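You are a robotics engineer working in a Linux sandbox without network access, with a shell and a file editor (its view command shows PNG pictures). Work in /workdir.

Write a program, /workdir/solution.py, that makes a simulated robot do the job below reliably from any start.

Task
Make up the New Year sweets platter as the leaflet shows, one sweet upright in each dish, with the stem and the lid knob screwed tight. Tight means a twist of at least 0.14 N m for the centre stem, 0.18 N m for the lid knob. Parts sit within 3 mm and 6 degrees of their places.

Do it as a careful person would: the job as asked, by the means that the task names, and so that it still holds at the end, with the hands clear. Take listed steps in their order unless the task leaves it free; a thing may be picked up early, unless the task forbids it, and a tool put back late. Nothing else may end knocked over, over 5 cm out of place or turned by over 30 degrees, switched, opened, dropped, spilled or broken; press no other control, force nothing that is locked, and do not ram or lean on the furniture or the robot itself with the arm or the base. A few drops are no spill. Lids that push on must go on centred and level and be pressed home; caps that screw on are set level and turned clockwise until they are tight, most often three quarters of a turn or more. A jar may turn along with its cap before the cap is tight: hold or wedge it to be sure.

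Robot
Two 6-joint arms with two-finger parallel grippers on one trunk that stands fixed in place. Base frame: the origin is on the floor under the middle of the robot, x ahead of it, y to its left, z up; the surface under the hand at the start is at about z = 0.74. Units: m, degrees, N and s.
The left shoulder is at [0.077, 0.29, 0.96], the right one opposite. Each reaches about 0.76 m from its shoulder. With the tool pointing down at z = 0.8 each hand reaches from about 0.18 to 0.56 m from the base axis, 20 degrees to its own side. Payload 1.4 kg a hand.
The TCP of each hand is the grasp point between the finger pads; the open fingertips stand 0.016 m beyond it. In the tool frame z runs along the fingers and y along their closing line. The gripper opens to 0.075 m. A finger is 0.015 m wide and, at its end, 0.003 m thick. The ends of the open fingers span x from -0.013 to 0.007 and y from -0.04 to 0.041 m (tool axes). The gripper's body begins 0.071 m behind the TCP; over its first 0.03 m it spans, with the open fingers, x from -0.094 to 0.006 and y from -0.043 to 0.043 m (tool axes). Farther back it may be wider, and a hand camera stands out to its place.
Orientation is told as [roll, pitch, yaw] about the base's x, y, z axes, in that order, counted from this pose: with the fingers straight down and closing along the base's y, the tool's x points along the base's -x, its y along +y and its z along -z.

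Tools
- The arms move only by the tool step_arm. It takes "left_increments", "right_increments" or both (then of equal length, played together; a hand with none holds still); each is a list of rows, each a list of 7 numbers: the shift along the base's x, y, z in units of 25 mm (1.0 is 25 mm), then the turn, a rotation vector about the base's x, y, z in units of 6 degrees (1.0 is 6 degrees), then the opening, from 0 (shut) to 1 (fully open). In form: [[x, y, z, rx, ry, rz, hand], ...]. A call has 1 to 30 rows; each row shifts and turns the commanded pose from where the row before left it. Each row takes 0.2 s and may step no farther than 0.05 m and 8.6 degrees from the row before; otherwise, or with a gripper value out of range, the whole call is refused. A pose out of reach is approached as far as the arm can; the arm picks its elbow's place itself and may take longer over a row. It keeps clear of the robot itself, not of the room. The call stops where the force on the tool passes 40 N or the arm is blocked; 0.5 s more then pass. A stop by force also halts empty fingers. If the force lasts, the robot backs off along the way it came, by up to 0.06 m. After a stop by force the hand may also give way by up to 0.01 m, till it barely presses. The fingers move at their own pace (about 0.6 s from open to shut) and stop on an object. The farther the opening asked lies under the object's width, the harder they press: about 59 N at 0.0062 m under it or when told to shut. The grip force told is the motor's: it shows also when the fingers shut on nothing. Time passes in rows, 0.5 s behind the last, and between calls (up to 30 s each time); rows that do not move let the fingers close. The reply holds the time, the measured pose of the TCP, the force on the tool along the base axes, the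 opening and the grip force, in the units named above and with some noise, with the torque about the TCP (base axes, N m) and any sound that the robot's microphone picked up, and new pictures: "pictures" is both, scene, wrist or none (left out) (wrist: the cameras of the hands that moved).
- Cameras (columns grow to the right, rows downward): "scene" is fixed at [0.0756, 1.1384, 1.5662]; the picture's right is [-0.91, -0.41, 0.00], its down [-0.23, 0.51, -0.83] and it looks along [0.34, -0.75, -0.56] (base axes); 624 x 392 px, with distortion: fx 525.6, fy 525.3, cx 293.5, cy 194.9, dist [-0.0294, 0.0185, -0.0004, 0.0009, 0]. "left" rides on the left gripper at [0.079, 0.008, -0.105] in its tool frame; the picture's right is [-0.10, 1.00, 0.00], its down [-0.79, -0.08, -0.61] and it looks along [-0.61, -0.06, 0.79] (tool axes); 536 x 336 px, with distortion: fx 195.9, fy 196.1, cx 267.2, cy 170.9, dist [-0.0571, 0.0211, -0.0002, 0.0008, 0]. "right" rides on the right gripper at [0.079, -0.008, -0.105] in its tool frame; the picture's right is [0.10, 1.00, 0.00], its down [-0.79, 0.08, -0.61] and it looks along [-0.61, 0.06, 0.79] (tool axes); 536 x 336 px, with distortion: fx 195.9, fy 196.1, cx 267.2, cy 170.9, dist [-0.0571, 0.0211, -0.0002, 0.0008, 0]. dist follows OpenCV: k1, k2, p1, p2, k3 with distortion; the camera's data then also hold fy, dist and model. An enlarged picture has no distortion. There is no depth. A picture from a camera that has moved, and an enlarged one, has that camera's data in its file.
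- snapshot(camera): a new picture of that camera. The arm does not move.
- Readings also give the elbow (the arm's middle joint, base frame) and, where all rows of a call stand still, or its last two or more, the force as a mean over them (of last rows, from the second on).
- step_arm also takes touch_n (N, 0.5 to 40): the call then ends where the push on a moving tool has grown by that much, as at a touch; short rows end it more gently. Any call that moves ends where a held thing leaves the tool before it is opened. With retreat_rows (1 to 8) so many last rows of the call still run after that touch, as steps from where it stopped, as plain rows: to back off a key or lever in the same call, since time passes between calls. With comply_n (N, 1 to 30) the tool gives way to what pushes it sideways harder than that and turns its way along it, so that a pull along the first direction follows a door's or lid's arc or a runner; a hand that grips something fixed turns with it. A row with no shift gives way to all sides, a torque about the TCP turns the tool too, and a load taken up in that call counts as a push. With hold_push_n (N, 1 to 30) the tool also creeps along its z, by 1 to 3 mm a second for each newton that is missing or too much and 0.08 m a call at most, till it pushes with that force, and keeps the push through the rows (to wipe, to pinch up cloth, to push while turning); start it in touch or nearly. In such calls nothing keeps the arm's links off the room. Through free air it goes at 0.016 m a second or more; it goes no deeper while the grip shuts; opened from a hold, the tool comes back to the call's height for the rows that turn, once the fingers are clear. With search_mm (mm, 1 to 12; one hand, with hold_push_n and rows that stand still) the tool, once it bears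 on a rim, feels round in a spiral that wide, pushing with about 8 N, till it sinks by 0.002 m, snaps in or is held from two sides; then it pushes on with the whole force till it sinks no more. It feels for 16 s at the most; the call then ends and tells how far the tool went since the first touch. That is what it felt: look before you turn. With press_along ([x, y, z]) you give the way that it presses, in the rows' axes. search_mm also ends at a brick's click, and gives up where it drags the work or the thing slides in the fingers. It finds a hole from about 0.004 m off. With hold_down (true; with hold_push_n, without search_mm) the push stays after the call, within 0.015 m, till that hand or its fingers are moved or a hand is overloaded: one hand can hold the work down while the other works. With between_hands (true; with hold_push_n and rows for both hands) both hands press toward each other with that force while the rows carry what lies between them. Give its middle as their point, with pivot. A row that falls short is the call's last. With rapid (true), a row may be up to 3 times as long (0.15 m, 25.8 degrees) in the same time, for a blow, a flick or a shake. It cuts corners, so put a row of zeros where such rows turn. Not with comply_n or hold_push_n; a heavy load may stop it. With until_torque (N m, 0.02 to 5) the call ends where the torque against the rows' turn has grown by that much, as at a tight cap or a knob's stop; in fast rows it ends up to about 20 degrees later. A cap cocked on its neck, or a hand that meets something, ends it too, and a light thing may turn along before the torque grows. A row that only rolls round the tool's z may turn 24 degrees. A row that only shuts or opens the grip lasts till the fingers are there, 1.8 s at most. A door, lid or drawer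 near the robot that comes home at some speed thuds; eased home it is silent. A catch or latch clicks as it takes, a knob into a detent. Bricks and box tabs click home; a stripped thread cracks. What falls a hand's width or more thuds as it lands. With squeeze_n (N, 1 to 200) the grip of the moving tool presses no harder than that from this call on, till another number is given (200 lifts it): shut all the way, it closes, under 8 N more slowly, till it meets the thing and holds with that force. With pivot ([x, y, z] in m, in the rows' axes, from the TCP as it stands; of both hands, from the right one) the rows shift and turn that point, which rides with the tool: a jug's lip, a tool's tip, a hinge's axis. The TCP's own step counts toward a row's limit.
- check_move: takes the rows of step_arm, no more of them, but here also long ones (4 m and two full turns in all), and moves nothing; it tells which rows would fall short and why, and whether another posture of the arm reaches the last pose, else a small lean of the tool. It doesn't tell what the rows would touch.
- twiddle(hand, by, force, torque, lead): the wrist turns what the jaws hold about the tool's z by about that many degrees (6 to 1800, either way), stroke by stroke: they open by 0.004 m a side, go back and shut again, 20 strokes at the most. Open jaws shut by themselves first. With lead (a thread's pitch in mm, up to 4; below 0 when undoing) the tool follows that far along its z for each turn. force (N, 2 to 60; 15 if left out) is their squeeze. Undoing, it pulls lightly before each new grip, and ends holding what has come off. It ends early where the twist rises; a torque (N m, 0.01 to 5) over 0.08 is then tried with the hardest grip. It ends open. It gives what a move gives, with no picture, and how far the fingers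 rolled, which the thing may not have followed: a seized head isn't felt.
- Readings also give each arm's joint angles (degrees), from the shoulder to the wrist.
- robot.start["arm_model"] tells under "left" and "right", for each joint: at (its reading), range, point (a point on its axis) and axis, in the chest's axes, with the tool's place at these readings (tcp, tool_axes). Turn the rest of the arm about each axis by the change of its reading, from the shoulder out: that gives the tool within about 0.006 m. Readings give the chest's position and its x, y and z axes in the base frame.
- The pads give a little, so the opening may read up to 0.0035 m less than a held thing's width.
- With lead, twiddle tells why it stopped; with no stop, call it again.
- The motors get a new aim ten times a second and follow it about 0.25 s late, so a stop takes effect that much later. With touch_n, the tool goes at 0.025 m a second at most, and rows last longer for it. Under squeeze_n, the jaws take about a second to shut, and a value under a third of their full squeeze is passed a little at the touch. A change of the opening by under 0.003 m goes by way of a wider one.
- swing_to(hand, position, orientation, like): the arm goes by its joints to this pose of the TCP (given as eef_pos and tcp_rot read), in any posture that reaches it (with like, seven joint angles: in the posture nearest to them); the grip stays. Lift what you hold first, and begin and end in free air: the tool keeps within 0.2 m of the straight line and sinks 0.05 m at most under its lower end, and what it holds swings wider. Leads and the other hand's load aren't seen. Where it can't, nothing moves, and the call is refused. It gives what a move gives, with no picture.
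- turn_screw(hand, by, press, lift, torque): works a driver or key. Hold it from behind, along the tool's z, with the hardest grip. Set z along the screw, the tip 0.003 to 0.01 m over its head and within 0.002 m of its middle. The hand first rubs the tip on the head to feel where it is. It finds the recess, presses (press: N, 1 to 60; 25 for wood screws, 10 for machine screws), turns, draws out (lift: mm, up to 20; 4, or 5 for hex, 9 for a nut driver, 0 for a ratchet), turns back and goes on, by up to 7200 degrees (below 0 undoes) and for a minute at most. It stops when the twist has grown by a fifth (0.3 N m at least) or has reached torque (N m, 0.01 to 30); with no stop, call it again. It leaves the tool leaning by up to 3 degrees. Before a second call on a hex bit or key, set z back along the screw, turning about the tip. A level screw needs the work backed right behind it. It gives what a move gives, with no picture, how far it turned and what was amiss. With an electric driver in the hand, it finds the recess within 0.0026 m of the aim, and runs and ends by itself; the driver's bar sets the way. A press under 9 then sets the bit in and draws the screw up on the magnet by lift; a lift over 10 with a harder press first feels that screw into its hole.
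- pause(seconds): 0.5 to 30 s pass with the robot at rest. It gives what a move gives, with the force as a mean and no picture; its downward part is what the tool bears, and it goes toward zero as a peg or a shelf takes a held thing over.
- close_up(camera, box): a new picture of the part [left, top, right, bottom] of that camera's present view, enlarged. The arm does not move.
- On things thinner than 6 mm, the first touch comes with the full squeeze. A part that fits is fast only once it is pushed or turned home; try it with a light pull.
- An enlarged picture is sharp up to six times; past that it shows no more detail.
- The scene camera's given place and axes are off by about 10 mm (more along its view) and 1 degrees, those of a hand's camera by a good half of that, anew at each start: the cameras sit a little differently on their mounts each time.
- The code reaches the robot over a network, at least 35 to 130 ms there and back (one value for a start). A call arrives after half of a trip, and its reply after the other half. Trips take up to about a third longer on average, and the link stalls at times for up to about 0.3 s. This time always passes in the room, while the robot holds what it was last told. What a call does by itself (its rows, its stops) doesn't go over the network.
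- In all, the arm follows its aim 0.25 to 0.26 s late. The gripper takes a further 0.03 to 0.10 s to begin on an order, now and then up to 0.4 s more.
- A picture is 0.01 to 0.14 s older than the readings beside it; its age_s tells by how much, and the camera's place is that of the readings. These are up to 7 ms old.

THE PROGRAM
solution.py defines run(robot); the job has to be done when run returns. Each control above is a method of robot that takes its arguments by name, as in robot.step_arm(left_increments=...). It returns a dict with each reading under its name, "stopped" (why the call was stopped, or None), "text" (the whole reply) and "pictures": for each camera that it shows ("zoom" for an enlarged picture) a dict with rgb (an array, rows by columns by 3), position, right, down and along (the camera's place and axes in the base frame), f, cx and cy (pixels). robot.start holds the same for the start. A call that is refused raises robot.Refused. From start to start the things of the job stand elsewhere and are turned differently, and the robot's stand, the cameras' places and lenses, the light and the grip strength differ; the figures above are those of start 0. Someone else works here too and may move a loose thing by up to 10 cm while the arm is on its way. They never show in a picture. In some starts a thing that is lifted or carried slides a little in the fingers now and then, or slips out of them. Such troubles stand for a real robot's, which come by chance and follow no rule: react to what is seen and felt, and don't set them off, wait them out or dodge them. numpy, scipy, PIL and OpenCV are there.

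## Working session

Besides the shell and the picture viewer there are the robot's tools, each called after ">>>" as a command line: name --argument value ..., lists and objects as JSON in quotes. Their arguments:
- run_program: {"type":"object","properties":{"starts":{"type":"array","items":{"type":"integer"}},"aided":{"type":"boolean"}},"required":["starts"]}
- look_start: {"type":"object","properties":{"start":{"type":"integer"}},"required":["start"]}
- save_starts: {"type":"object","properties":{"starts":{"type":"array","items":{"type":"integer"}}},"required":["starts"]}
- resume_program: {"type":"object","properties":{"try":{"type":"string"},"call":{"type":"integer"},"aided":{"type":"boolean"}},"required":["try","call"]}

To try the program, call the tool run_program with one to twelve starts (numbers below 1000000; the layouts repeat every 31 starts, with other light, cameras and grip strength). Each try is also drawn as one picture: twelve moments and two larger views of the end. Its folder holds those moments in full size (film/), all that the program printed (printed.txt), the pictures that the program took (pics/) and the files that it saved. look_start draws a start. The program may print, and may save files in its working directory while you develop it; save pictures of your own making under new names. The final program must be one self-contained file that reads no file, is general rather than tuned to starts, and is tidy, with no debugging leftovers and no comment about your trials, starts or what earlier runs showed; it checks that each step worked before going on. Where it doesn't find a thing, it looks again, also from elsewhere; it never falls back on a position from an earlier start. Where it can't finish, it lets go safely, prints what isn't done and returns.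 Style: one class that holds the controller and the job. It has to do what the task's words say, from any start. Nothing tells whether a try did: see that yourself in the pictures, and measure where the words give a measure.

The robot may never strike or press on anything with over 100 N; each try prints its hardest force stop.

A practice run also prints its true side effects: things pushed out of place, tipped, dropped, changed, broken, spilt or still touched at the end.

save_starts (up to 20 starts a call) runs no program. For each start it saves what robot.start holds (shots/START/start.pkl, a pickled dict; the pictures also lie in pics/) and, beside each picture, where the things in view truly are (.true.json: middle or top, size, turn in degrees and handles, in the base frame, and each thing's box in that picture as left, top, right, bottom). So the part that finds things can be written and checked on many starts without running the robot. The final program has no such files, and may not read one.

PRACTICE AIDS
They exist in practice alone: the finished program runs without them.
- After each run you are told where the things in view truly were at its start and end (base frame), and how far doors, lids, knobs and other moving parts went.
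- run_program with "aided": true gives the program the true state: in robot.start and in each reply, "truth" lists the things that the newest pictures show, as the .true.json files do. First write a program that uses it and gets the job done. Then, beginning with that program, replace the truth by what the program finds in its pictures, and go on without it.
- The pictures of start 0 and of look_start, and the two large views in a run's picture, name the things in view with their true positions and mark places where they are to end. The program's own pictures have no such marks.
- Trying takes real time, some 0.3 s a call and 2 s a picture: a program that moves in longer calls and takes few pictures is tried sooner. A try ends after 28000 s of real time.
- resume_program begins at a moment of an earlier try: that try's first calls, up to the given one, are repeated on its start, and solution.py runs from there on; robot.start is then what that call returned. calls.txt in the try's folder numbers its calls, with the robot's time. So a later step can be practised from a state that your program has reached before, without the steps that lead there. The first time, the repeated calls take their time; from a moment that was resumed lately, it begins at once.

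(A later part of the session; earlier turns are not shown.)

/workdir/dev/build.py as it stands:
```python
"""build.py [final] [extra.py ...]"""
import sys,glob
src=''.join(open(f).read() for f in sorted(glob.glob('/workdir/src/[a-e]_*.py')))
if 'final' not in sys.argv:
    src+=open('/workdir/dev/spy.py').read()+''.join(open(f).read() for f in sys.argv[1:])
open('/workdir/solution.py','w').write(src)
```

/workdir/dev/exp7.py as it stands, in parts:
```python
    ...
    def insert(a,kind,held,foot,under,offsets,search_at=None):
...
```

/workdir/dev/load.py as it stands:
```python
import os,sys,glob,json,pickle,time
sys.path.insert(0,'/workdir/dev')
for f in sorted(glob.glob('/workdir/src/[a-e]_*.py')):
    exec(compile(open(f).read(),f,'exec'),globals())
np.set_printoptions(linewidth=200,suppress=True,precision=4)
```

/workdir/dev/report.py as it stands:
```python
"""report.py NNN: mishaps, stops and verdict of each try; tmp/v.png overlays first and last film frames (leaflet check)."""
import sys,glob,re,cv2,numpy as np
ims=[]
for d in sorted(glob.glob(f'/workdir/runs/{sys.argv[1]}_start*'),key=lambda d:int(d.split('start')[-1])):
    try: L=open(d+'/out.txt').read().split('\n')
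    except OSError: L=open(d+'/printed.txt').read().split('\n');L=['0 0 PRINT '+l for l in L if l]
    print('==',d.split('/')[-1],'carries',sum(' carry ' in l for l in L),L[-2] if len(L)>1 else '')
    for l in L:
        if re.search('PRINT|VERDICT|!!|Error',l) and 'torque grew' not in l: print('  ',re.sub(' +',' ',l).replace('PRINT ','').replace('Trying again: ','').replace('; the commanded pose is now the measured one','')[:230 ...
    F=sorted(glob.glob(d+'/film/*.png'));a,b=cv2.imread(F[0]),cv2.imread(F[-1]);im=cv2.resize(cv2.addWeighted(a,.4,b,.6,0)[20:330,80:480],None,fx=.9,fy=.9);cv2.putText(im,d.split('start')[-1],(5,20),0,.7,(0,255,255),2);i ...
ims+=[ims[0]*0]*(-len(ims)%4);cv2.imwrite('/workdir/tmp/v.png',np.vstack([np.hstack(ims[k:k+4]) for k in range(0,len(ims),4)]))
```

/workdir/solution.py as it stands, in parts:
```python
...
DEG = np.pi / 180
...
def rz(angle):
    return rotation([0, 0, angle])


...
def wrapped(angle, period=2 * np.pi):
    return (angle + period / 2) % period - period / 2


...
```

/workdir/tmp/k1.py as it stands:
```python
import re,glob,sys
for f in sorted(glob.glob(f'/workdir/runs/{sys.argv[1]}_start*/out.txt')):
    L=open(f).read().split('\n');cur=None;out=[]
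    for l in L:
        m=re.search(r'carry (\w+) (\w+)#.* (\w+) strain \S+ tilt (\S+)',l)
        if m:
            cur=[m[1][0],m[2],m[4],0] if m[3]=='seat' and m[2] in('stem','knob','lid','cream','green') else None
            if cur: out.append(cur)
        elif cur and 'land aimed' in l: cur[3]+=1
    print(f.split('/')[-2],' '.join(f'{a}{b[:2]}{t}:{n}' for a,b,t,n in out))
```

```bash
cd /workdir; python3 dev/report.py 025; python3 tmp/k1.py 025; python3 tmp/k2.py 025 knob
```

```text
== 025_start93 carries 21 1036 1938.0  end; cpu 146
   1035 1938.0 The platter is made up.
   1036 1938.0 VERDICT 0 bad: st 0.0, li 1.4, kn 0.0, cr 2.4, je 0.4, gr 1.5, in 2.6, cr 1.5, je 0.9, gr 1.0, in 1.1, cr 1.7, je 2.4, gr 0.9, in 2.3
== 025_start94 carries 23  989 1887.4  end; cpu 141
    689 1311.2 the chocolate ingot doesn't sit in its place.
    988 1887.4 The platter is made up.
    989 1887.4 VERDICT 0 bad: st 0.0, li 0.0, kn 0.0, cr 0.9, je 1.2, gr 0.9, in 1.4, cr 0.4, je 1.9, gr 0.8, in 1.1, cr 1.4, je 0.2, gr 1.8, in 1.0
== 025_start96 carries 18  899 1704.4  end; cpu 111
    605 1153.4 the chocolate ingot doesn't sit in its place.
    898 1704.4 The platter is made up.
    899 1704.4 VERDICT 0 bad: st 0.0, li 1.0, kn 0.0, cr 0.6, je 0.8, gr 1.2, in 0.4, cr 1.1, je 0.3, gr 0.8, in 1.9, cr 1.1, je 0.7, gr 0.8, in 1.3
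== 025_start98 carries 20  978 1887.6  end; cpu 128
    328 669.1 the cream dish is not where it was.
    573 1119.6 the jelly cup doesn't sit in its place.
    660 1287.9 the chocolate ingot doesn't sit in its place.
    977 1887.6 The platter is made up.
    978 1887.6 VERDICT 0 bad: st 0.0, li 0.0, kn 0.0, cr 1.6, je 0.9, gr 1.2, in 2.7, cr 2.8, je 1.6, gr 1.7, in 1.1, cr 1.1, je 1.1, gr 0.3, in 1.6
== 025_start101 carries 20  907 1761.2  end; cpu 131
    906 1761.2 The platter is made up.
    907 1761.2 VERDICT 0 bad: st 0.0, li 1.4, kn 0.0, cr 0.7, je 1.0, gr 0.3, in 0.8, cr 1.4, je 2.4, gr 0.8, in 1.0, cr 0.3, je 1.4, gr 2.0, in 0.8
== 025_start102 carries 20  894 1742.7  end; cpu 131
    624 1218.3 the chocolate ingot doesn't sit in its place.
    893 1742.7 The platter is made up.
    894 1742.7 VERDICT 0 bad: st 0.0, li 1.0, kn 0.0, cr 0.1, je 0.9, gr 1.0, in 0.8, cr 0.8, je 1.7, gr 1.9, in 1.3, cr 2.3, je 1.5, gr 0.2, in 1.5
== 025_start103 carries 18  966 1794.7  end; cpu 122
    599 1108.4 the jelly cup doesn't sit in its place.
    965 1794.7 The platter is made up.
    966 1794.7 VERDICT 0 bad: st 0.0, li 1.0, kn 0.0, cr 1.1, je 1.1, gr 0.8, in 1.3, cr 1.5, je 1.5, gr 0.2, in 1.1, cr 0.7, je 1.0, gr 0.9, in 0.9
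== 025_start104 carries 24 1030 1931.5  end; cpu 135
    563 1071.3 the jelly cup doesn't sit in its place.
    680 1293.9 the chocolate ingot doesn't sit in its place.
    708 1333.6 the chocolate ingot doesn't sit in its place.
    767 1436.7 the chocolate ingot doesn't sit in its place.
    798 1490.7 !! stop: stopped in row 11 (right hand): the held thing left the tool
    799 1491.5 stopped in row 11 (right hand): the held thing left the tool.
   1029 1931.5 The platter is made up.
   1030 1931.5 VERDICT 0 bad: st 0.0, li 1.0, kn 0.0, cr 1.6, je 1.5, gr 0.8, in 0.4, cr 1.1, je 1.2, gr 0.8, in 1.2, cr 1.8, je 1.0, gr 0.8, in 1.1
== 025_start105 carries 21  930 1756.7  end; cpu 133
    554 1055.2 the jelly cup doesn't sit in its place.
    929 1756.7 The platter is made up.
    930 1756.7 VERDICT 0 bad: st 0.0, li 1.0, kn 0.0, cr 1.3, je 1.0, gr 0.3, in 0.7, cr 0.8, je 2.1, gr 1.0, in 0.3, cr 0.7, je 0.3, gr 0.3, in 1.5
== 025_start108 carries 20  938 1821.8  end; cpu 133
    937 1821.8 The platter is made up.
    938 1821.8 VERDICT 0 bad: st 0.0, li 1.4, kn 0.0, cr 1.2, je 1.0, gr 0.5, in 2.1, cr 0.9, je 0.6, gr 1.4, in 1.3, cr 1.9, je 2.0, gr 2.1, in 0.5
== 025_start109 carries 22 1049 2004.6  end; cpu 137
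    526 1013.3 the green dish doesn't go in.
    792 1510.6 the chocolate ingot doesn't sit in its place.
   1048 2004.6 The platter is made up.
   1049 2004.6 VERDICT 0 bad: st 0.0, li 1.0, kn 0.0, cr 2.0, je 1.5, gr 0.4, in 1.0, cr 1.8, je 0.2, gr 1.6, in 1.2, cr 1.8, je 1.9, gr 1.4, in 0.8
== 025_start110 carries 23 1024 1919.5  end; cpu 155
    633 1205.4 !! stop: stopped in row 9 (right hand): the held thing left the tool
    634 1206.2 stopped in row 9 (right hand): the held thing left the tool.
   1023 1919.5 The platter is made up.
   1024 1919.5 VERDICT 0 bad: st 0.0, li 1.0, kn 0.0, cr 0.5, je 1.9, gr 0.9, in 1.7, cr 1.2, je 1.1, gr 0.7, in 0.3, cr 0.7, je 1.3, gr 1.1, in 2.2
025_start101 rst20:1 lcr20:2 lcr10:2 lcr20:2 lgr0:2 lgr10:2 lgr-10:3 rli20:1 rkn20:1
025_start102 rst20:1 lcr20:2 lcr10:2 lcr20:2 lgr10:2 lgr10:2 rgr20:2 rli10:1 rkn10:1
025_start103 rst10:6 lcr20:2 lcr10:2 lcr10:2 lgr10:2 lgr10:2 rgr10:2 rli20:1 rkn20:1
025_start104 lst10:1 lcr-10:4 lcr10:2 lcr20:2 lgr10:2 lgr10:2 rgr20:2 rli20:0 rli10:1 rkn20:1
025_start105 rst10:1 lcr20:2 lcr10:2 lcr20:2 lgr0:2 lgr10:2 rgr10:2 rli20:1 rkn20:3
025_start108 rst20:1 lcr20:2 lcr10:3 lcr10:2 lgr10:2 lgr10:2 lgr20:2 rli20:1 rkn20:1
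025_start109 rst20:3 lcr20:2 lcr10:2 lcr10:2 lgr10:8 lgr20:2 lgr20:2 lgr20:2 rli20:1 rkn20:3
025_start110 rst20:1 lcr20:2 lcr10:2 lcr10:2 lgr10:2 lgr10:2 lgr20:2 rli20:2 rkn20:1
025_start93 lst10:1 lcr20:2 lcr10:2 lcr-10:2 lgr10:9 lgr20:3 lgr20:2 rli20:1 rkn10:1
025_start94 rst10:4 lcr20:2 lcr20:2 lcr10:2 lgr20:2 lgr10:2 rgr20:2 rli10:1 rkn10:1
025_start96 rst10:1 lcr10:2 lcr10:2 lcr10:2 lgr10:2 lgr10:2 rgr10:2 rli20:1 rkn10:4
025_start98 rst20:1 lcr20:3 lcr10:0 lcr10:2 lcr20:2 lgr10:3 lgr-10:2 rgr20:2 rli20:1 rkn20:1
025_start101 r 20 n 1 rel err r,t mean [0.2 1.1] sd [0. 0.] zerr 1.4 first sank 8.2 q6 54.0
025_start102 r 10 n 1 rel err r,t mean [-1.1  0.1] sd [0. 0.] zerr 1.1 first sank 7.4 q6 62.0
025_start103 r 20 n 1 rel err r,t mean [-1.3  0.1] sd [0. 0.] zerr 1.7 first sank 6.4 q6 -67.0
025_start104 r 20 n 1 rel err r,t mean [-0.6  0.5] sd [0. 0.] zerr 1.3 first sank 5.2 q6 60.0
025_start105 r 20 n 3 rel err r,t mean [ 0.  -0.7] sd [0.3 0.1] zerr 0.2 first sank 1.5 q6 -59.0
025_start108 r 20 n 1 rel err r,t mean [-1.  -1.1] sd [0. 0.] zerr 1.1 first sank 7.4 q6 -41.0
025_start109 r 20 n 3 rel err r,t mean [ 1.4 -1.3] sd [0.1 0.4] zerr 1.5 first sank 0.0 q6 -66.0
025_start110 r 20 n 1 rel err r,t mean [-1.6  0.8] sd [0. 0.] zerr 0.9 first sank 8.3 q6 73.0
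025_start93 r 10 n 1 rel err r,t mean [0.6 1.7] sd [0. 0.] zerr 1.1 first sank 7.8 q6 66.0
025_start94 r 10 n 1 rel err r,t mean [-2.5 -1.1] sd [0. 0.] zerr 1.2 first sank 8.1 q6 -65.0
025_start96 r 10 n 4 rel err r,t mean [-1.4 -0.7] sd [0.5 0.3] zerr 0.5 first sank 0.9 q6 -63.0
025_start98 r 20 n 1 rel err r,t mean [ 0.8 -1.7] sd [0. 0.] zerr 1.2 first sank 7.9 q6 -64.0
```

View /workdir/tmp/v.png

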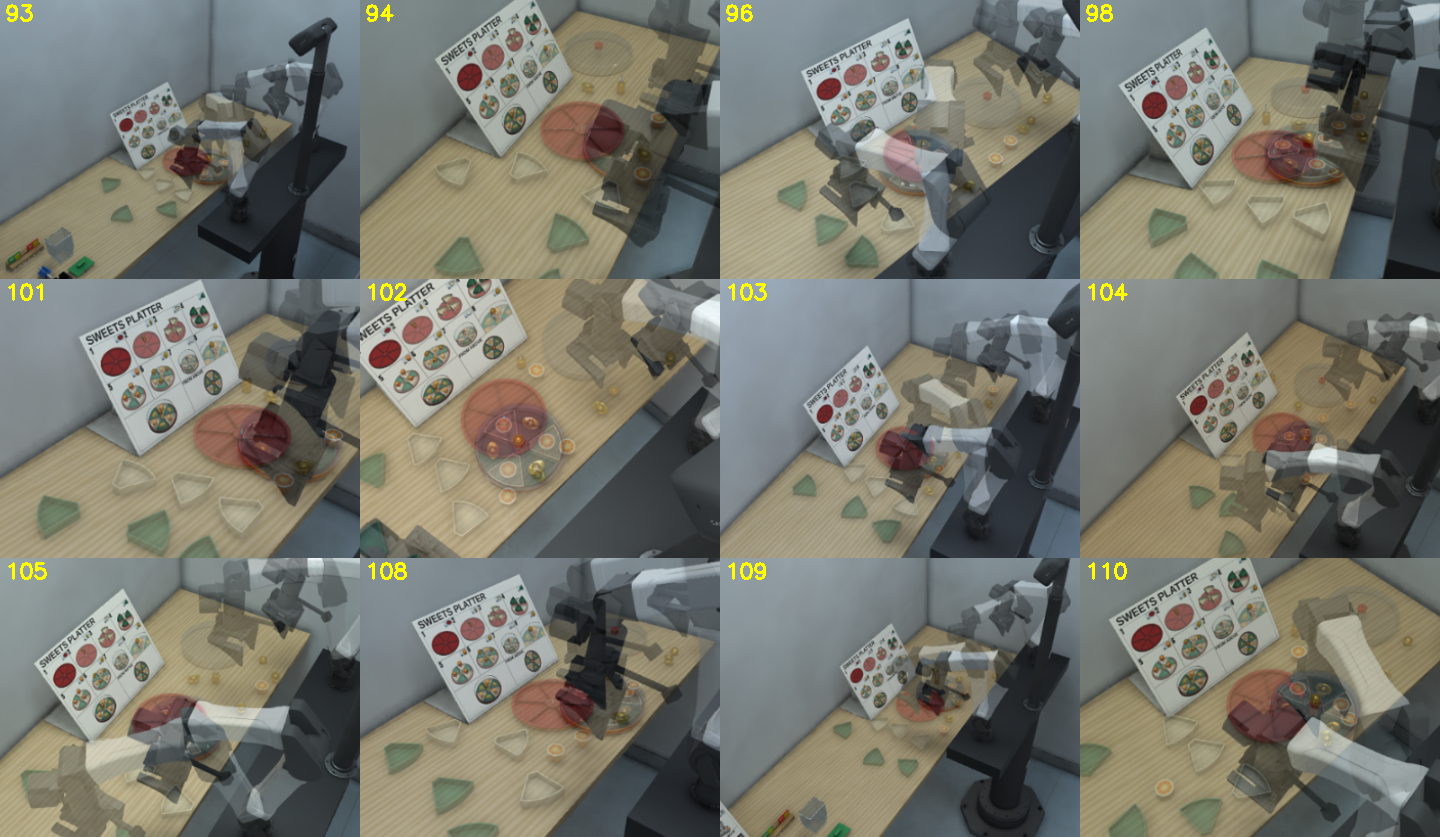

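```bash
cd /workdir; cat > tmp/w1.py <<'EOF'
import sys,glob,pickle,re,numpy as np
np.set_printoptions(linewidth=220,suppress=True,precision=2)
for d in sorted(glob.glob(f'/workdir/runs/{sys.argv[1]}_start*')):
    L=open(d+'/out.txt').read().split('\n');log=pickle.load(open(d+'/log.pkl','rb'))['log']
    for i,l in enumerate(L):
        if ' screw_down ' not in l: continue
        e=next(k for k in range(i+1,len(L)) if '== ' in L[k] or 'PRINT' in L[k]);a,b=int(l.split()[0]),int(L[e].split()[0])
        free=[];side=None
        for nm,k,r in log[a:b]:
            if k.get('until_torque'):
                side='left' if 'left_increments' in k else 'right'
                if not r['stopped']: free.append(r[side+'_ft_torque'][2])
        t=[int(x.split()[0]) for x in L[i:e] if 'tighten ->' in x];c=max(int(x.split()[0]) for x in L[i:e] if 'clasp' in x)
        seq=[(r[side+'_ft_torque'][2],r[side+'_joint angles'][6]) for nm,k,r in log[c:t[-1]]];seq=np.array(seq)
        print(d[-3:],l.split()[-1],side[0],'strokes',len(free),'free %.2f..%.2f'%(np.median(free),max(free)),'tightens',len(t),'Mz',seq[-6:,0],'turn',(seq[-6:,1]-seq[0,1]).round(1),'net %.2f'%(seq[-1,0]-np.median(free)))
EOF
python3 tmp/w1.py 025; python3 tmp/w1.py 024 | sed 's/Mz.*net/net/'
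```

```text
101 stem l strokes 15 free 0.07..0.11 tightens 1 Mz [0.29 0.33 0.3  0.29 0.33 0.45] turn [-1.3 -2.2 -3.2 -4.3 -5.3 -5.8] net 0.38
101 knob l strokes 15 free 0.08..0.10 tightens 1 Mz [0.43 0.42 0.44 0.41 0.42 0.45] turn [-13.5 -14.1 -14.5 -15.  -15.4 -15.7] net 0.37
102 stem l strokes 15 free 0.07..0.11 tightens 1 Mz [0.32 0.3  0.3  0.29 0.35 0.44] turn [ -9.6 -10.8 -11.6 -12.7 -13.5 -13.5] net 0.37
102 knob l strokes 15 free 0.07..0.12 tightens 1 Mz [0.39 0.42 0.42 0.39 0.43 0.46] turn [-12.3 -12.8 -13.2 -14.1 -14.4 -14.7] net 0.39
103 stem l strokes 15 free 0.07..0.10 tightens 1 Mz [0.3  0.3  0.3  0.31 0.28 0.51] turn [ -8.7  -9.8 -10.9 -11.6 -12.7 -12.9] net 0.44
103 knob l strokes 15 free 0.06..0.10 tightens 1 Mz [0.41 0.41 0.41 0.4  0.4  0.45] turn [-15.4 -15.8 -16.3 -16.8 -17.1 -17.5] net 0.39
104 stem l strokes 15 free 0.08..0.10 tightens 1 Mz [0.34 0.36 0.31 0.28 0.31 0.52] turn [ -8.6  -8.9  -9.5 -10.4 -11.5 -11.6] net 0.44
104 knob l strokes 16 free 0.07..0.22 tightens 1 Mz [0.39 0.42 0.37 0.44 0.37 0.46] turn [-5.1 -5.9 -6.1 -7.2 -7.5 -8.3] net 0.39
105 stem l strokes 15 free 0.07..0.12 tightens 1 Mz [0.3  0.3  0.32 0.3  0.33 0.54] turn [-10.6 -11.7 -12.5 -13.6 -14.6 -14.8] net 0.47
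105 knob l strokes 16 free 0.08..0.19 tightens 1 Mz [0.39 0.43 0.41 0.43 0.4  0.45] turn [-10.2 -10.6 -11.2 -11.5 -12.1 -12.6] net 0.36
108 stem l strokes 15 free 0.08..0.10 tightens 1 Mz [0.32 0.32 0.29 0.31 0.32 0.46] turn [ -8.8  -9.7 -10.8 -11.8 -12.8 -13. ] net 0.38
108 knob l strokes 15 free 0.08..0.10 tightens 1 Mz [0.42 0.41 0.43 0.42 0.42 0.45] turn [-15.4 -15.7 -16.2 -16.8 -17.2 -17.6] net 0.37
109 stem l strokes 15 free 0.08..0.10 tightens 1 Mz [0.32 0.36 0.32 0.25 0.3  0.41] turn [ -9.6 -10.7 -11.  -12.2 -13.5 -14.4] net 0.33
109 knob l strokes 15 free 0.10..0.12 tightens 1 Mz [0.38 0.42 0.41 0.44 0.4  0.46] turn [-13.8 -14.2 -14.7 -15.3 -15.6 -16.1] net 0.36
110 stem l strokes 15 free 0.08..0.11 tightens 1 Mz [0.35 0.34 0.29 0.32 0.31 0.48] turn [-10.  -10.6 -11.  -12.  -12.8 -13.4] net 0.40
110 knob l strokes 15 free 0.09..0.11 tightens 1 Mz [0.35 0.39 0.4  0.39 0.42 0.46] turn [-14.5 -15.6 -16.1 -16.8 -17.1 -17.7] net 0.37
t93 stem l strokes 15 free 0.07..0.10 tightens 1 Mz [0.31 0.31 0.33 0.36 0.27 0.43] turn [-22.7 -23.7 -24.4 -25.5 -25.9 -27.3] net 0.36
t93 knob l strokes 15 free 0.06..0.09 tightens 1 Mz [0.34 0.36 0.38 0.33 0.36 0.45] turn [-11.5 -12.6 -13.4 -13.6 -14.3 -15.5] net 0.39
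t94 stem l strokes 15 free 0.07..0.10 tightens 1 Mz [0.32 0.33 0.35 0.33 0.31 0.45] turn [-11.6 -12.6 -13.6 -14.2 -15.  -15.3] net 0.38
t94 knob l strokes 15 free 0.07..0.09 tightens 1 Mz [0.43 0.41 0.42 0.42 0.44 0.45] turn [-11.2 -11.5 -12.2 -12.5 -13.1 -13.8] net 0.38
t96 stem l strokes 15 free 0.07..0.10 tightens 1 Mz [0.29 0.3  0.3  0.31 0.35 0.42] turn [ -6.8  -7.6  -8.5  -9.7 -10.3 -10.4] net 0.35
t96 knob l strokes 15 free 0.08..0.11 tightens 1 Mz [0.4  0.39 0.39 0.43 0.42 0.47] turn [-12.5 -13.1 -13.7 -14.1 -14.5 -15. ] net 0.39
t98 stem l strokes 15 free 0.07..0.09 tightens 1 Mz [0.29 0.31 0.31 0.39 0.4  0.49] turn [ -8.1  -9.2  -9.9 -10.8 -10.8 -10.9] net 0.42
t98 knob l strokes 15 free 0.08..0.09 tightens 1 Mz [0.38 0.42 0.4  0.37 0.44 0.45] turn [-10.8 -11.1 -11.5 -11.7 -12.7 -13.3] net 0.37
t62 stem l strokes 15 free 0.06..0.08 tightens 1 net 0.38
t62 knob l strokes 15 free 0.07..0.16 tightens 1 net 0.38
t64 stem l strokes 15 free 0.07..0.11 tightens 1 net 0.41
t64 knob l strokes 15 free 0.09..0.16 tightens 1 net 0.37
t66 stem l strokes 15 free 0.08..0.10 tightens 1 net 0.40
t66 knob l strokes 16 free 0.11..0.17 tightens 1 net 0.36
t68 stem l strokes 15 free 0.07..0.11 tightens 1 net 0.35
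t68 knob l strokes 16 free 0.13..0.18 tightens 1 net 0.32
t69 stem l strokes 15 free 0.08..0.11 tightens 1 net 0.39
t69 knob l strokes 15 free 0.11..0.15 tightens 1 net 0.36
t75 stem l strokes 15 free 0.07..0.10 tightens 1 net 0.36
t75 knob l strokes 15 free 0.08..0.12 tightens 1 net 0.37
t76 stem l strokes 15 free 0.08..0.14 tightens 1 net 0.42
t76 knob l strokes 15 free 0.11..0.19 tightens 1 net 0.36
t77 stem l strokes 15 free 0.08..0.13 tightens 1 net 0.34
t77 knob l strokes 15 free 0.12..0.16 tightens 1 net 0.34
t78 stem l strokes 15 free 0.07..0.14 tightens 1 net 0.35
t78 knob l strokes 15 free 0.09..0.16 tightens 1 net 0.39
t79 stem l strokes 15 free 0.09..0.11 tightens 1 net 0.40
t79 knob l strokes 15 free 0.12..0.20 tightens 1 net 0.33
t80 stem l strokes 15 free 0.08..0.11 tightens 1 net 0.35
t80 knob l strokes 15 free 0.12..0.18 tightens 1 net 0.33
t81 stem l strokes 15 free 0.05..0.09 tightens 1 net 0.38
t81 knob l strokes 15 free 0.08..0.10 tightens 1 net 0.37
```

```bash
cd /workdir; cat > tmp/w2.py <<'EOF'
import sys,glob,pickle,re,numpy as np
np.set_printoptions(linewidth=250,suppress=True,precision=2)
for d in sys.argv[1:]:
    d='/workdir/runs/'+d
    L=open(d+'/out.txt').read().split('\n');log=pickle.load(open(d+'/log.pkl','rb'))['log']
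    for i,l in enumerate(L):
        if ' screw_down ' not in l: continue
        e=next(k for k in range(i+1,len(L)) if '== ' in L[k] or 'PRINT' in L[k]);a,b=int(l.split()[0]),int(L[e].split()[0])
        t=[int(x.split()[0]) for x in L[i:e] if 'tighten ->' in x];c=max(int(x.split()[0]) for x in L[i:e] if 'clasp' in x)
        s=np.array([(r['left_ft_torque'][2],r['left_joint angles'][6],r['left_ft_force'][2]) for nm,k,r in log[c-5:t[-1]]])
        print(d[-3:],l.split()[-1],' '.join(f'{s[0,1]-q:.1f}:{m*100:.0f}' for m,q,f in s[1:]),'Fz %.0f'%s[-5:,2].mean())
        P=[[(u['name'][-4:],u['yaw']) for u in r['truth'] if u['name'] in('round platter','centre stem','lid knob','platter lid')] for nm,k,r in log[a:b] if r.get('truth') and r.get('pictures')]
        print('    ',P[0],P[-1])
EOF
python3 tmp/w2.py 025_start101 025_start104 025_start93 025_start108 025_start105
```

```text
101 stem 62.6:-17 60.3:26 60.6:3 60.5:3 60.6:9 61.2:31 61.9:29 62.8:33 63.8:30 64.9:29 65.9:33 66.4:45 Fz 7
     [('tter', -87.0), (' lid', -133.0), ('stem', -76.0), ('knob', 46.0)] [('tter', -86.0), (' lid', -133.0), ('stem', -74.0), ('knob', 46.0)]
101 knob 64.2:-13 64.2:-5 64.2:2 64.2:-1 64.2:0 64.8:22 67.0:28 68.4:27 69.9:32 70.7:30 72.1:34 72.9:35 74.1:36 74.8:35 75.8:38 76.4:37 77.3:40 77.7:43 78.3:42 78.7:44 79.2:41 79.6:42 79.9:45 Fz 6
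     [('tter', -86.0), (' lid', -133.0), ('stem', -74.0), ('knob', -26.0)] [('tter', -86.0), (' lid', -134.0), ('stem', -74.0), ('knob', -43.0)]
104 stem 61.4:-18 61.2:-6 61.3:-3 61.3:1 61.3:2 62.1:24 63.7:26 64.9:30 66.0:28 66.7:32 68.0:30 68.7:33 69.9:34 70.2:36 70.8:31 71.7:28 72.8:31 72.9:52 Fz 7
     [('tter', -93.0), (' lid', -90.0), ('stem', 53.0), ('knob', 2.0)] [('tter', -93.0), (' lid', -90.0), ('stem', 52.0), ('knob', 2.0)]
104 knob 19.8:-3 18.1:25 18.1:4 18.1:3 18.2:7 19.0:37 19.8:38 20.2:36 20.9:36 22.1:38 22.5:40 22.9:41 23.3:39 24.1:42 24.3:37 25.4:44 25.7:37 26.5:46 Fz 6
     [('tter', -93.0), (' lid', -35.0), ('stem', 52.0), ('knob', 28.0)] [('tter', -93.0), (' lid', -36.0), ('stem', 52.0), ('knob', 10.0)]
t93 stem 91.3:-8 90.8:2 90.8:1 90.8:5 90.7:-1 91.4:24 93.0:21 95.2:30 96.0:30 96.9:29 97.8:27 99.3:29 100.4:30 101.6:25 103.2:22 104.2:33 105.1:25 106.5:29 107.9:26 109.0:30 110.4:26 111.5:33 112.2:30 113.4:31 114.4:31 115.1:33 116.2:36 116.6:27 118.0:43 Fz 7
     [('tter', -88.0), (' lid', -165.0), ('stem', -66.0), ('knob', -107.0)] [('tter', -102.0), (' lid', -165.0), ('stem', -80.0), ('knob', -107.0)]
t93 knob 86.1:-8 85.7:3 85.7:1 85.7:-1 85.8:1 87.1:23 88.7:25 90.6:27 92.2:29 93.7:32 94.5:32 95.3:37 96.6:35 97.3:34 98.4:36 99.2:38 99.4:33 100.1:36 101.3:45 Fz 7
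     [('tter', -102.0), (' lid', 110.0), ('stem', -80.0), ('knob', -96.0)] [('tter', -102.0), (' lid', 110.0), ('stem', -80.0), ('knob', -112.0)]
108 stem 31.2:-20 31.1:-8 31.1:-4 31.2:-1 31.1:4 32.3:25 33.6:26 35.0:27 36.5:28 37.5:30 38.5:31 39.4:35 39.9:32 40.8:32 41.9:29 42.9:31 43.9:32 44.1:46 Fz 6
     [('tter', -91.0), (' lid', -147.0), ('stem', 133.0), ('knob', 5.0)] [('tter', -95.0), (' lid', -147.0), ('stem', 130.0), ('knob', 5.0)]
108 knob 64.9:-15 64.5:0 64.5:1 64.5:0 64.5:3 65.9:26 67.3:24 69.0:27 70.4:28 71.8:29 73.1:33 74.1:33 75.0:34 76.0:34 76.8:38 77.7:37 78.4:40 79.1:36 79.9:42 80.2:41 80.7:43 81.3:42 81.7:42 82.1:45 Fz 7
     [('tter', -95.0), (' lid', -78.0), ('stem', 130.0), ('knob', 107.0)] [('tter', -95.0), (' lid', -78.0), ('stem', 130.0), ('knob', 91.0)]
105 stem 77.1:-13 76.8:-2 76.8:-3 76.8:2 76.8:-3 77.9:24 79.2:27 80.4:27 82.2:31 83.0:32 83.6:35 84.2:29 85.3:32 86.4:31 87.4:30 88.5:30 89.3:32 90.4:30 91.4:33 91.6:54 Fz 7
     [('tter', -92.0), (' lid', -2.0), ('stem', -55.0), ('knob', 128.0)] [('tter', -91.0), (' lid', -2.0), ('stem', -55.0), ('knob', 128.0)]
105 knob 22.5:-8 21.8:4 21.8:1 21.8:4 21.8:-2 22.7:27 24.1:30 25.5:30 26.9:36 28.0:35 28.8:33 29.8:39 30.3:40 30.8:40 31.2:41 31.7:39 32.0:39 32.4:43 33.0:41 33.3:43 33.9:40 34.4:45 Fz 7
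     [('tter', -91.0), (' lid', 117.0), ('stem', -55.0), ('knob', -112.0)] [('tter', -91.0), (' lid', 117.0), ('stem', -55.0), ('knob', -130.0)]
```

```bash
cd /workdir; cat > tmp/d1.py <<'EOF'
import sys;sys.path.insert(0,'/workdir/dev')
from quick import *
R=[]
for d in sorted(glob.glob('/workdir/runs/02[245]_start*')):
    T=pickle.load(open(d+'/log.pkl','rb'))['log'][-1][2].get('truth',[]);P=[t for t in T if t['name']=='round platter']
    D=[t for t in T if 'dish' in t['name'] and t['centre'][2]==.758]
    if not P or len(D)<6: continue
    p=P[0];y=(p['yaw']+90)*DEG
    for t in D:
        e=np.array(t['centre'][:2])-p['centre'][:2];a=y+np.round((np.arctan2(e[1],e[0])-y)/(np.pi/3))*np.pi/3
        R.append([*(rz(-a)[:2,:2]@e*1e3),wrapped((t['yaw']+90)*DEG-a)/DEG])
R=np.array(R);print(len(R),R.mean(0),R.std(0));print(np.percentile(R,[0,2,10,50,90,98,100],axis=0).round(1))
for lo in np.arange(63,70):
    s=R[(R[:,0]>=lo)&(R[:,0]<lo+1)]
    if len(s): print(lo,len(s),'t range',s[:,1].min().round(1),s[:,1].max().round(1),'sd',s[:,1].std().round(2))
EOF
python3 tmp/d1.py; python3 dev/build.py final; wc solution.py; sed -n 1,275p solution.py
```

```text
210 [66.8457 -0.2042  0.1   ] [0.6844 0.9371 0.5296]
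[[64.8 -2.2 -1. ]
 [65.3 -1.9 -1. ]
 [66.  -1.4  0. ]
 [66.9 -0.3  0. ]
 [67.7  1.   1. ]
 [68.2  1.6  1. ]
 [68.3  2.2  2. ]]
64 1 t range 0.1 0.1 sd 0.0
65 20 t range -1.4 1.3 sd 0.89
66 87 t range -2.2 2.0 sd 0.87
67 92 t range -2.1 1.7 sd 0.93
68 10 t range -2.2 2.2 sd 1.24
 1840 12298 97920 solution.py
"""Makes up the New Year sweets platter, guided by the two hand cameras."""
from itertools import product
from types import SimpleNamespace

import cv2
import numpy as np

# ---------------------------------------------------------------- geometry

DEG = np.pi / 180
UP = np.array([0.0, 0.0, 1.0])
TABLE = 0.74


def rotation(vector):
    return cv2.Rodrigues(np.array(vector, float))[0]


def turn_of(R):
    return cv2.Rodrigues(np.array(R, float))[0].ravel()


def rx(angle):
    return rotation([angle, 0, 0])


def ry(angle):
    return rotation([0, angle, 0])


def rz(angle):
    return rotation([0, 0, angle])


def pose(position=(0, 0, 0), R=np.eye(3)):
    T = np.eye(4)
    T[:3, :3], T[:3, 3] = R, position
    return T


def inverse(T):
    return pose(-T[:3, :3].T @ T[:3, 3], T[:3, :3].T)


def apply(T, points):
    return np.asarray(points) @ T[:3, :3].T + T[:3, 3]


def moved(T, step):
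    """T shifted by step[:3] and turned about its own origin by step[3:], in the outer axes."""
    return pose(T[:3, 3] + step[:3], rotation(step[3:]) @ T[:3, :3])


def step_between(A, B):
    return np.r_[B[:3, 3] - A[:3, 3], turn_of(B[:3, :3] @ A[:3, :3].T)]


def raised(T, height):
    return pose(T[:3, 3] + height * UP, T[:3, :3])


def standing(xy, yaw=0.0):
    return pose([*xy, TABLE], rz(yaw))


def heading(T):
    return np.arctan2(T[1, 0] - T[0, 1], T[0, 0] + T[1, 1])


def lean_of(T):
    return np.arccos(np.clip(T[2, 2], -1, 1))


def apart(A, B):
    """The level distance between two poses."""
    return np.linalg.norm(A[:2, 3] - B[:2, 3])


def wrapped(angle, period=2 * np.pi):
    return (angle + period / 2) % period - period / 2


def unit(v):
    return v / np.linalg.norm(v, axis=-1, keepdims=True)


def skew(v):
    return np.array([[0, -v[2], v[1]], [v[2], 0, -v[0]], [-v[1], v[0], 0]])


def turning_about(centre, point):
    """Turns a body's shift and turn as told at centre into those as told at point."""
    return np.block([[np.eye(3), skew(centre - point)], [np.zeros((3, 3)), np.eye(3)]])


# ---------------------------------------------------------------- the arms

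SIDES = {"left": 1.0, "right": -1.0}
DOWN = np.diag([-1.0, 1.0, -1.0])
WRIST_TO_TCP = np.array([0.044, 0.0, 0.1663])
UPPER_ARM, FOREARM, WRIST_DROP = 0.264, np.array([0.245, 0.0, 0.06]), 0.074
JOINT_LOW = np.array([-148, -88, 24, -88, 2, -118]) * DEG
JOINT_HIGH = np.array([173, 118, 175, 88, 178, 118]) * DEG
LINK_MASSES = np.array([1.4, 1.0, 0.45, 0.4, 0.7])
STIFFNESS = np.array([80, 80, 80, 10, 10, 10])
SAG = np.array([0, 0.18, 0.1, 0, 0, 0]) * DEG
SHOULDER, PLUNGERS = np.eye(6)[1], [1, 3]
TRUNK_FRONT = 0.167


def arm_base(side):
    return np.array([0.06, 0.3 * SIDES[side], 0.96])


def bearing(side, T):
    x, y = T[:2, 3] - arm_base(side)[:2]
    return np.arctan2(y, x)


def chain(side, q):
    """The tool's pose, and a point on and the direction of each joint's axis."""
    s, base = SIDES[side], arm_base(side)
    swing = rz(-s * q[0])
    shoulder = base + 0.02 * swing[:, 0]
    elbow = shoulder + UPPER_ARM * (swing @ ry(q[1]))[:, 2]
    wrist = elbow + swing @ ry(q[1] + q[2] - np.pi / 2) @ FOREARM
    pitched = swing @ ry(q[1] + q[2] + q[3] - np.pi)
    hand = wrist - WRIST_DROP * pitched[:, 2]
    leant = pitched @ rx(s * (q[4] - np.pi / 2))
    R = leant @ rz(s * q[5]) @ DOWN
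    points = np.array([base, shoulder, elbow, wrist, hand, hand])
    axes = np.array([-s * UP, swing[:, 1], swing[:, 1], swing[:, 1], s * pitched[:, 0], s * leant[:, 2]])
    return pose(hand + R @ WRIST_TO_TCP, R), points, axes


def forward(side, q):
    return chain(side, q)[0]


def jacobian(side, q, point):
    """How a body that rides on the tool shifts at this point, and turns, with each joint."""
    _, points, axes = chain(side, q)
    return np.vstack([np.cross(axes, point - points).T, axes.T])


def joints_at(side, T, straightest=0.0):
    """The joint angles for a tool pose; where it is too far, the elbow goes as straight as allowed."""
    s, R = SIDES[side], T[:3, :3]
    hand = T[:3, 3] - R @ WRIST_TO_TCP - arm_base(side)
    swing = np.arctan2(hand[1], hand[0])
    M = rz(-swing) @ R @ DOWN
    pitch = np.arctan2(M[0, 2], M[2, 2])
    out = np.hypot(hand[0], hand[1]) - 0.02 + WRIST_DROP * np.sin(pitch)
    up = hand[2] + WRIST_DROP * np.cos(pitch)
    a, b, crook = UPPER_ARM, np.linalg.norm(FOREARM), np.arctan2(FOREARM[2], FOREARM[0])
    bend = max(straightest - crook, np.arccos(np.clip((out * out + up * up - a * a - b * b) / (2 * a * b), -1, 1)))
    shoulder = np.arctan2(out, up) - np.arctan2(b * np.sin(bend), a + b * np.cos(bend))
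    elbow = bend + crook
    return np.array([-s * swing, shoulder, elbow, pitch + np.pi - shoulder - elbow,
                     np.pi / 2 - s * np.arcsin(np.clip(M[1, 2], -1, 1)), s * np.arctan2(M[1, 0], M[1, 1])])


def joint_room(q):
    return min((q - JOINT_LOW).min(), (JOINT_HIGH - q).min())


def gravity_torques(side, q):
    T, points, axes = chain(side, q)
    centres = np.vstack([(points[1:5] + points[2:]) / 2, points[5] + 0.06 * T[:3, 2]])
    weights = np.triu(np.ones((6, 5)), -1) * LINK_MASSES * 9.81
    levers = weights @ centres - weights.sum(1)[:, None] * points
    return (axes * np.cross(levers, -UP)).sum(1)


def read_pose(reply, side):
    roll, pitch, yaw = np.array(reply[side + "_tcp_rot"]) * DEG
    return pose(reply[side + "_eef_pos"], rz(yaw) @ ry(pitch) @ rx(roll) @ DOWN)


def on_grid(T):
    """The robot rounds each commanded position to a tenth of a millimetre."""
    return pose(T[:3, 3].round(4), T[:3, :3])


def angles_of(T):
    """Roll, pitch and yaw in degrees, as the robot tells a tool's orientation."""
    M = T[:3, :3] @ DOWN
    return np.array([np.arctan2(M[2, 1], M[2, 2]), -np.arcsin(M[2, 0]), np.arctan2(M[1, 0], M[0, 0])]) / DEG


def read_joints(reply, side):
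    """The joint readings, with their rounding evened out by the tool's pose."""
    q = np.delete(reply[side + "_joint angles"], 2) * DEG
    T = forward(side, q)
    weight = 1 / np.repeat([1.5e-4, 7e-4], 3)
    A = np.vstack([jacobian(side, q, T[:3, 3]) * weight[:, None], np.eye(6) / 6e-4])
    b = np.r_[step_between(T, read_pose(reply, side)) * weight, np.zeros(6)]
    return q + np.linalg.lstsq(A, b, rcond=None)[0]


def tool_axes(yaw, tilt=0.0):
    """Fingers down and closing level, leant by tilt so that they point out along yaw."""
    return rz(yaw) @ ry(-tilt) @ DOWN


def sweep(side, A, B, reach):
    """Tool poses from A to B that swing round the shoulder, drawn in to reach, and keep a held thing level."""
    base, ends = arm_base(side)[:2], []
    for T in (A, B):
        x, y = T[:2, 3] - base
        swing, twist = np.arctan2(y, x), heading(T[:3, :3] @ DOWN)
        lean = turn_of(rz(-twist) @ T[:3, :3] @ DOWN)
        ends.append(np.r_[np.hypot(x, y), swing, T[2, 3], swing + wrapped(twist - swing), lean])
    way, strides = ends[:1], np.array([0.03, 0.07, 0.03, 0.13, 0.13, 0.13, 0.13])
    for corner in [np.r_[min(end[0], reach), end[1:]] for end in ends] + ends[1:]:
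        way += [*np.linspace(way[-1], corner, int(np.ceil(np.linalg.norm((corner - way[-1]) / strides))) + 1)[1:]]
    return [pose([*(base + out * rz(swing)[:2, 0]), z], rz(twist) @ rotation(lean) @ DOWN)
            for out, swing, z, twist, *lean in way]


# The readings come from the motors. The tool lies off them by the gears' give and play, which are
# the robot's own, and by errors that are measured anew each time: the joints' zeros (0:6), the
# camera's seat (6:12) and the arm's seat (12:17).
GIVE = np.array([0, 0.048, 0, 0.62, 1.68, 0]) * DEG
PLAY = np.array([0.19, 0.09, 0.025, 0.045, 0.12, 0.1]) * DEG
ERROR_MEANS = np.r_[np.zeros(16), -1.0 * DEG]
ERROR_SPREADS = np.r_[[3 * DEG] * 6, [0.008] * 3, [0.6 * DEG] * 3, [0.012] * 3, 0.3 * DEG, 0.45 * DEG]
ERROR_DRIFTS = np.r_[[0.04 * DEG] * 6, np.zeros(11)]


def arm_seat(side, errors):
    base = pose(arm_base(side))
    return moved(base, np.r_[errors[12:17], 0]) @ inverse(base)


def true_tool(side, bent, errors):
    """The tool's true pose for joint readings that give and play have been added to."""
    return arm_seat(side, errors) @ forward(side, bent + errors[:6])


def sensitivity(side, bent, errors, mount, point):
    """How a thing that the camera sees at this point seems to shift and turn with each error."""
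    tool = true_tool(side, bent, errors)
    eye = apply(tool, mount[:3, 3] + errors[6:9])
    return np.hstack([jacobian(side, bent + errors[:6], apply(inverse(arm_seat(side, errors)), point)),
                      turning_about(eye, point) @ np.kron(np.eye(2), tool[:3, :3]),
                      turning_about(arm_base(side), point)[:, :5]])


def rough_readings(side, T, errors):
    return joints_at(side, inverse(arm_seat(side, errors)) @ T, JOINT_LOW[2] + errors[2] + 2 * DEG) - errors[:6]


def readings_for(side, T, errors):
    """The joint readings at which the tool truly has this pose, or comes near it."""
    q = rough_readings(side, T, errors)
    return np.clip(q - GIVE * gravity_torques(side, q), JOINT_LOW + 1.5 * DEG, JOINT_HIGH - 1.5 * DEG)


def friction_lag(side, q):
    """How far a joint's aim must lead it to make it move."""
    return ([0.34, 0.31, 0.78, 0.45, 0.69, 0.68] + np.abs(gravity_torques(side, q)) * [0, 0.11, 0, 0.5, 0, 0]) * DEG


def pushing(side, q, force):
    """How far the joints' aims must lie beyond them for the tool to push with this force."""
    return force @ jacobian(side, q, forward(side, q)[:3, 3])[:3] / STIFFNESS


# ---------------------------------------------------------------- the things and the hand
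# A thing's frame has its origin under its middle, with z up. A dish's x points to its curved wall,
# an ingot's x along its length and the platter's x through a bay that takes a cream dish.

PLATTER_RADIUS, RIM_BORE, RIM_TOP, RIB_TOP, FLOOR, HUB_TOP = 0.1189, 0.1108, 0.0157, 0.0142, 0.006, 0.0115
DISH_ARC, DISH_MIDDLE, DISH_FLAT, DISH_GAP, DISH_WALL, DISH_TOP = 0.1074, 0.0655, 0.0236, 0.0021, 0.0026, 0.024
```

```bash
cd /workdir && wc -l solution.py && grep -n -i -E "debug|trial|start [0-9]|earlier run|TODO|spy|truth|open\(|pickle|imwrite|\.save" solution.py | head -30; python3 -c "import ast;ast.parse(open('solution.py').read());print('ok')"; ls
```

```text
1840 solution.py
ok
dev
old
pics
runs
shots
solution.py
src
start0
tmp
```

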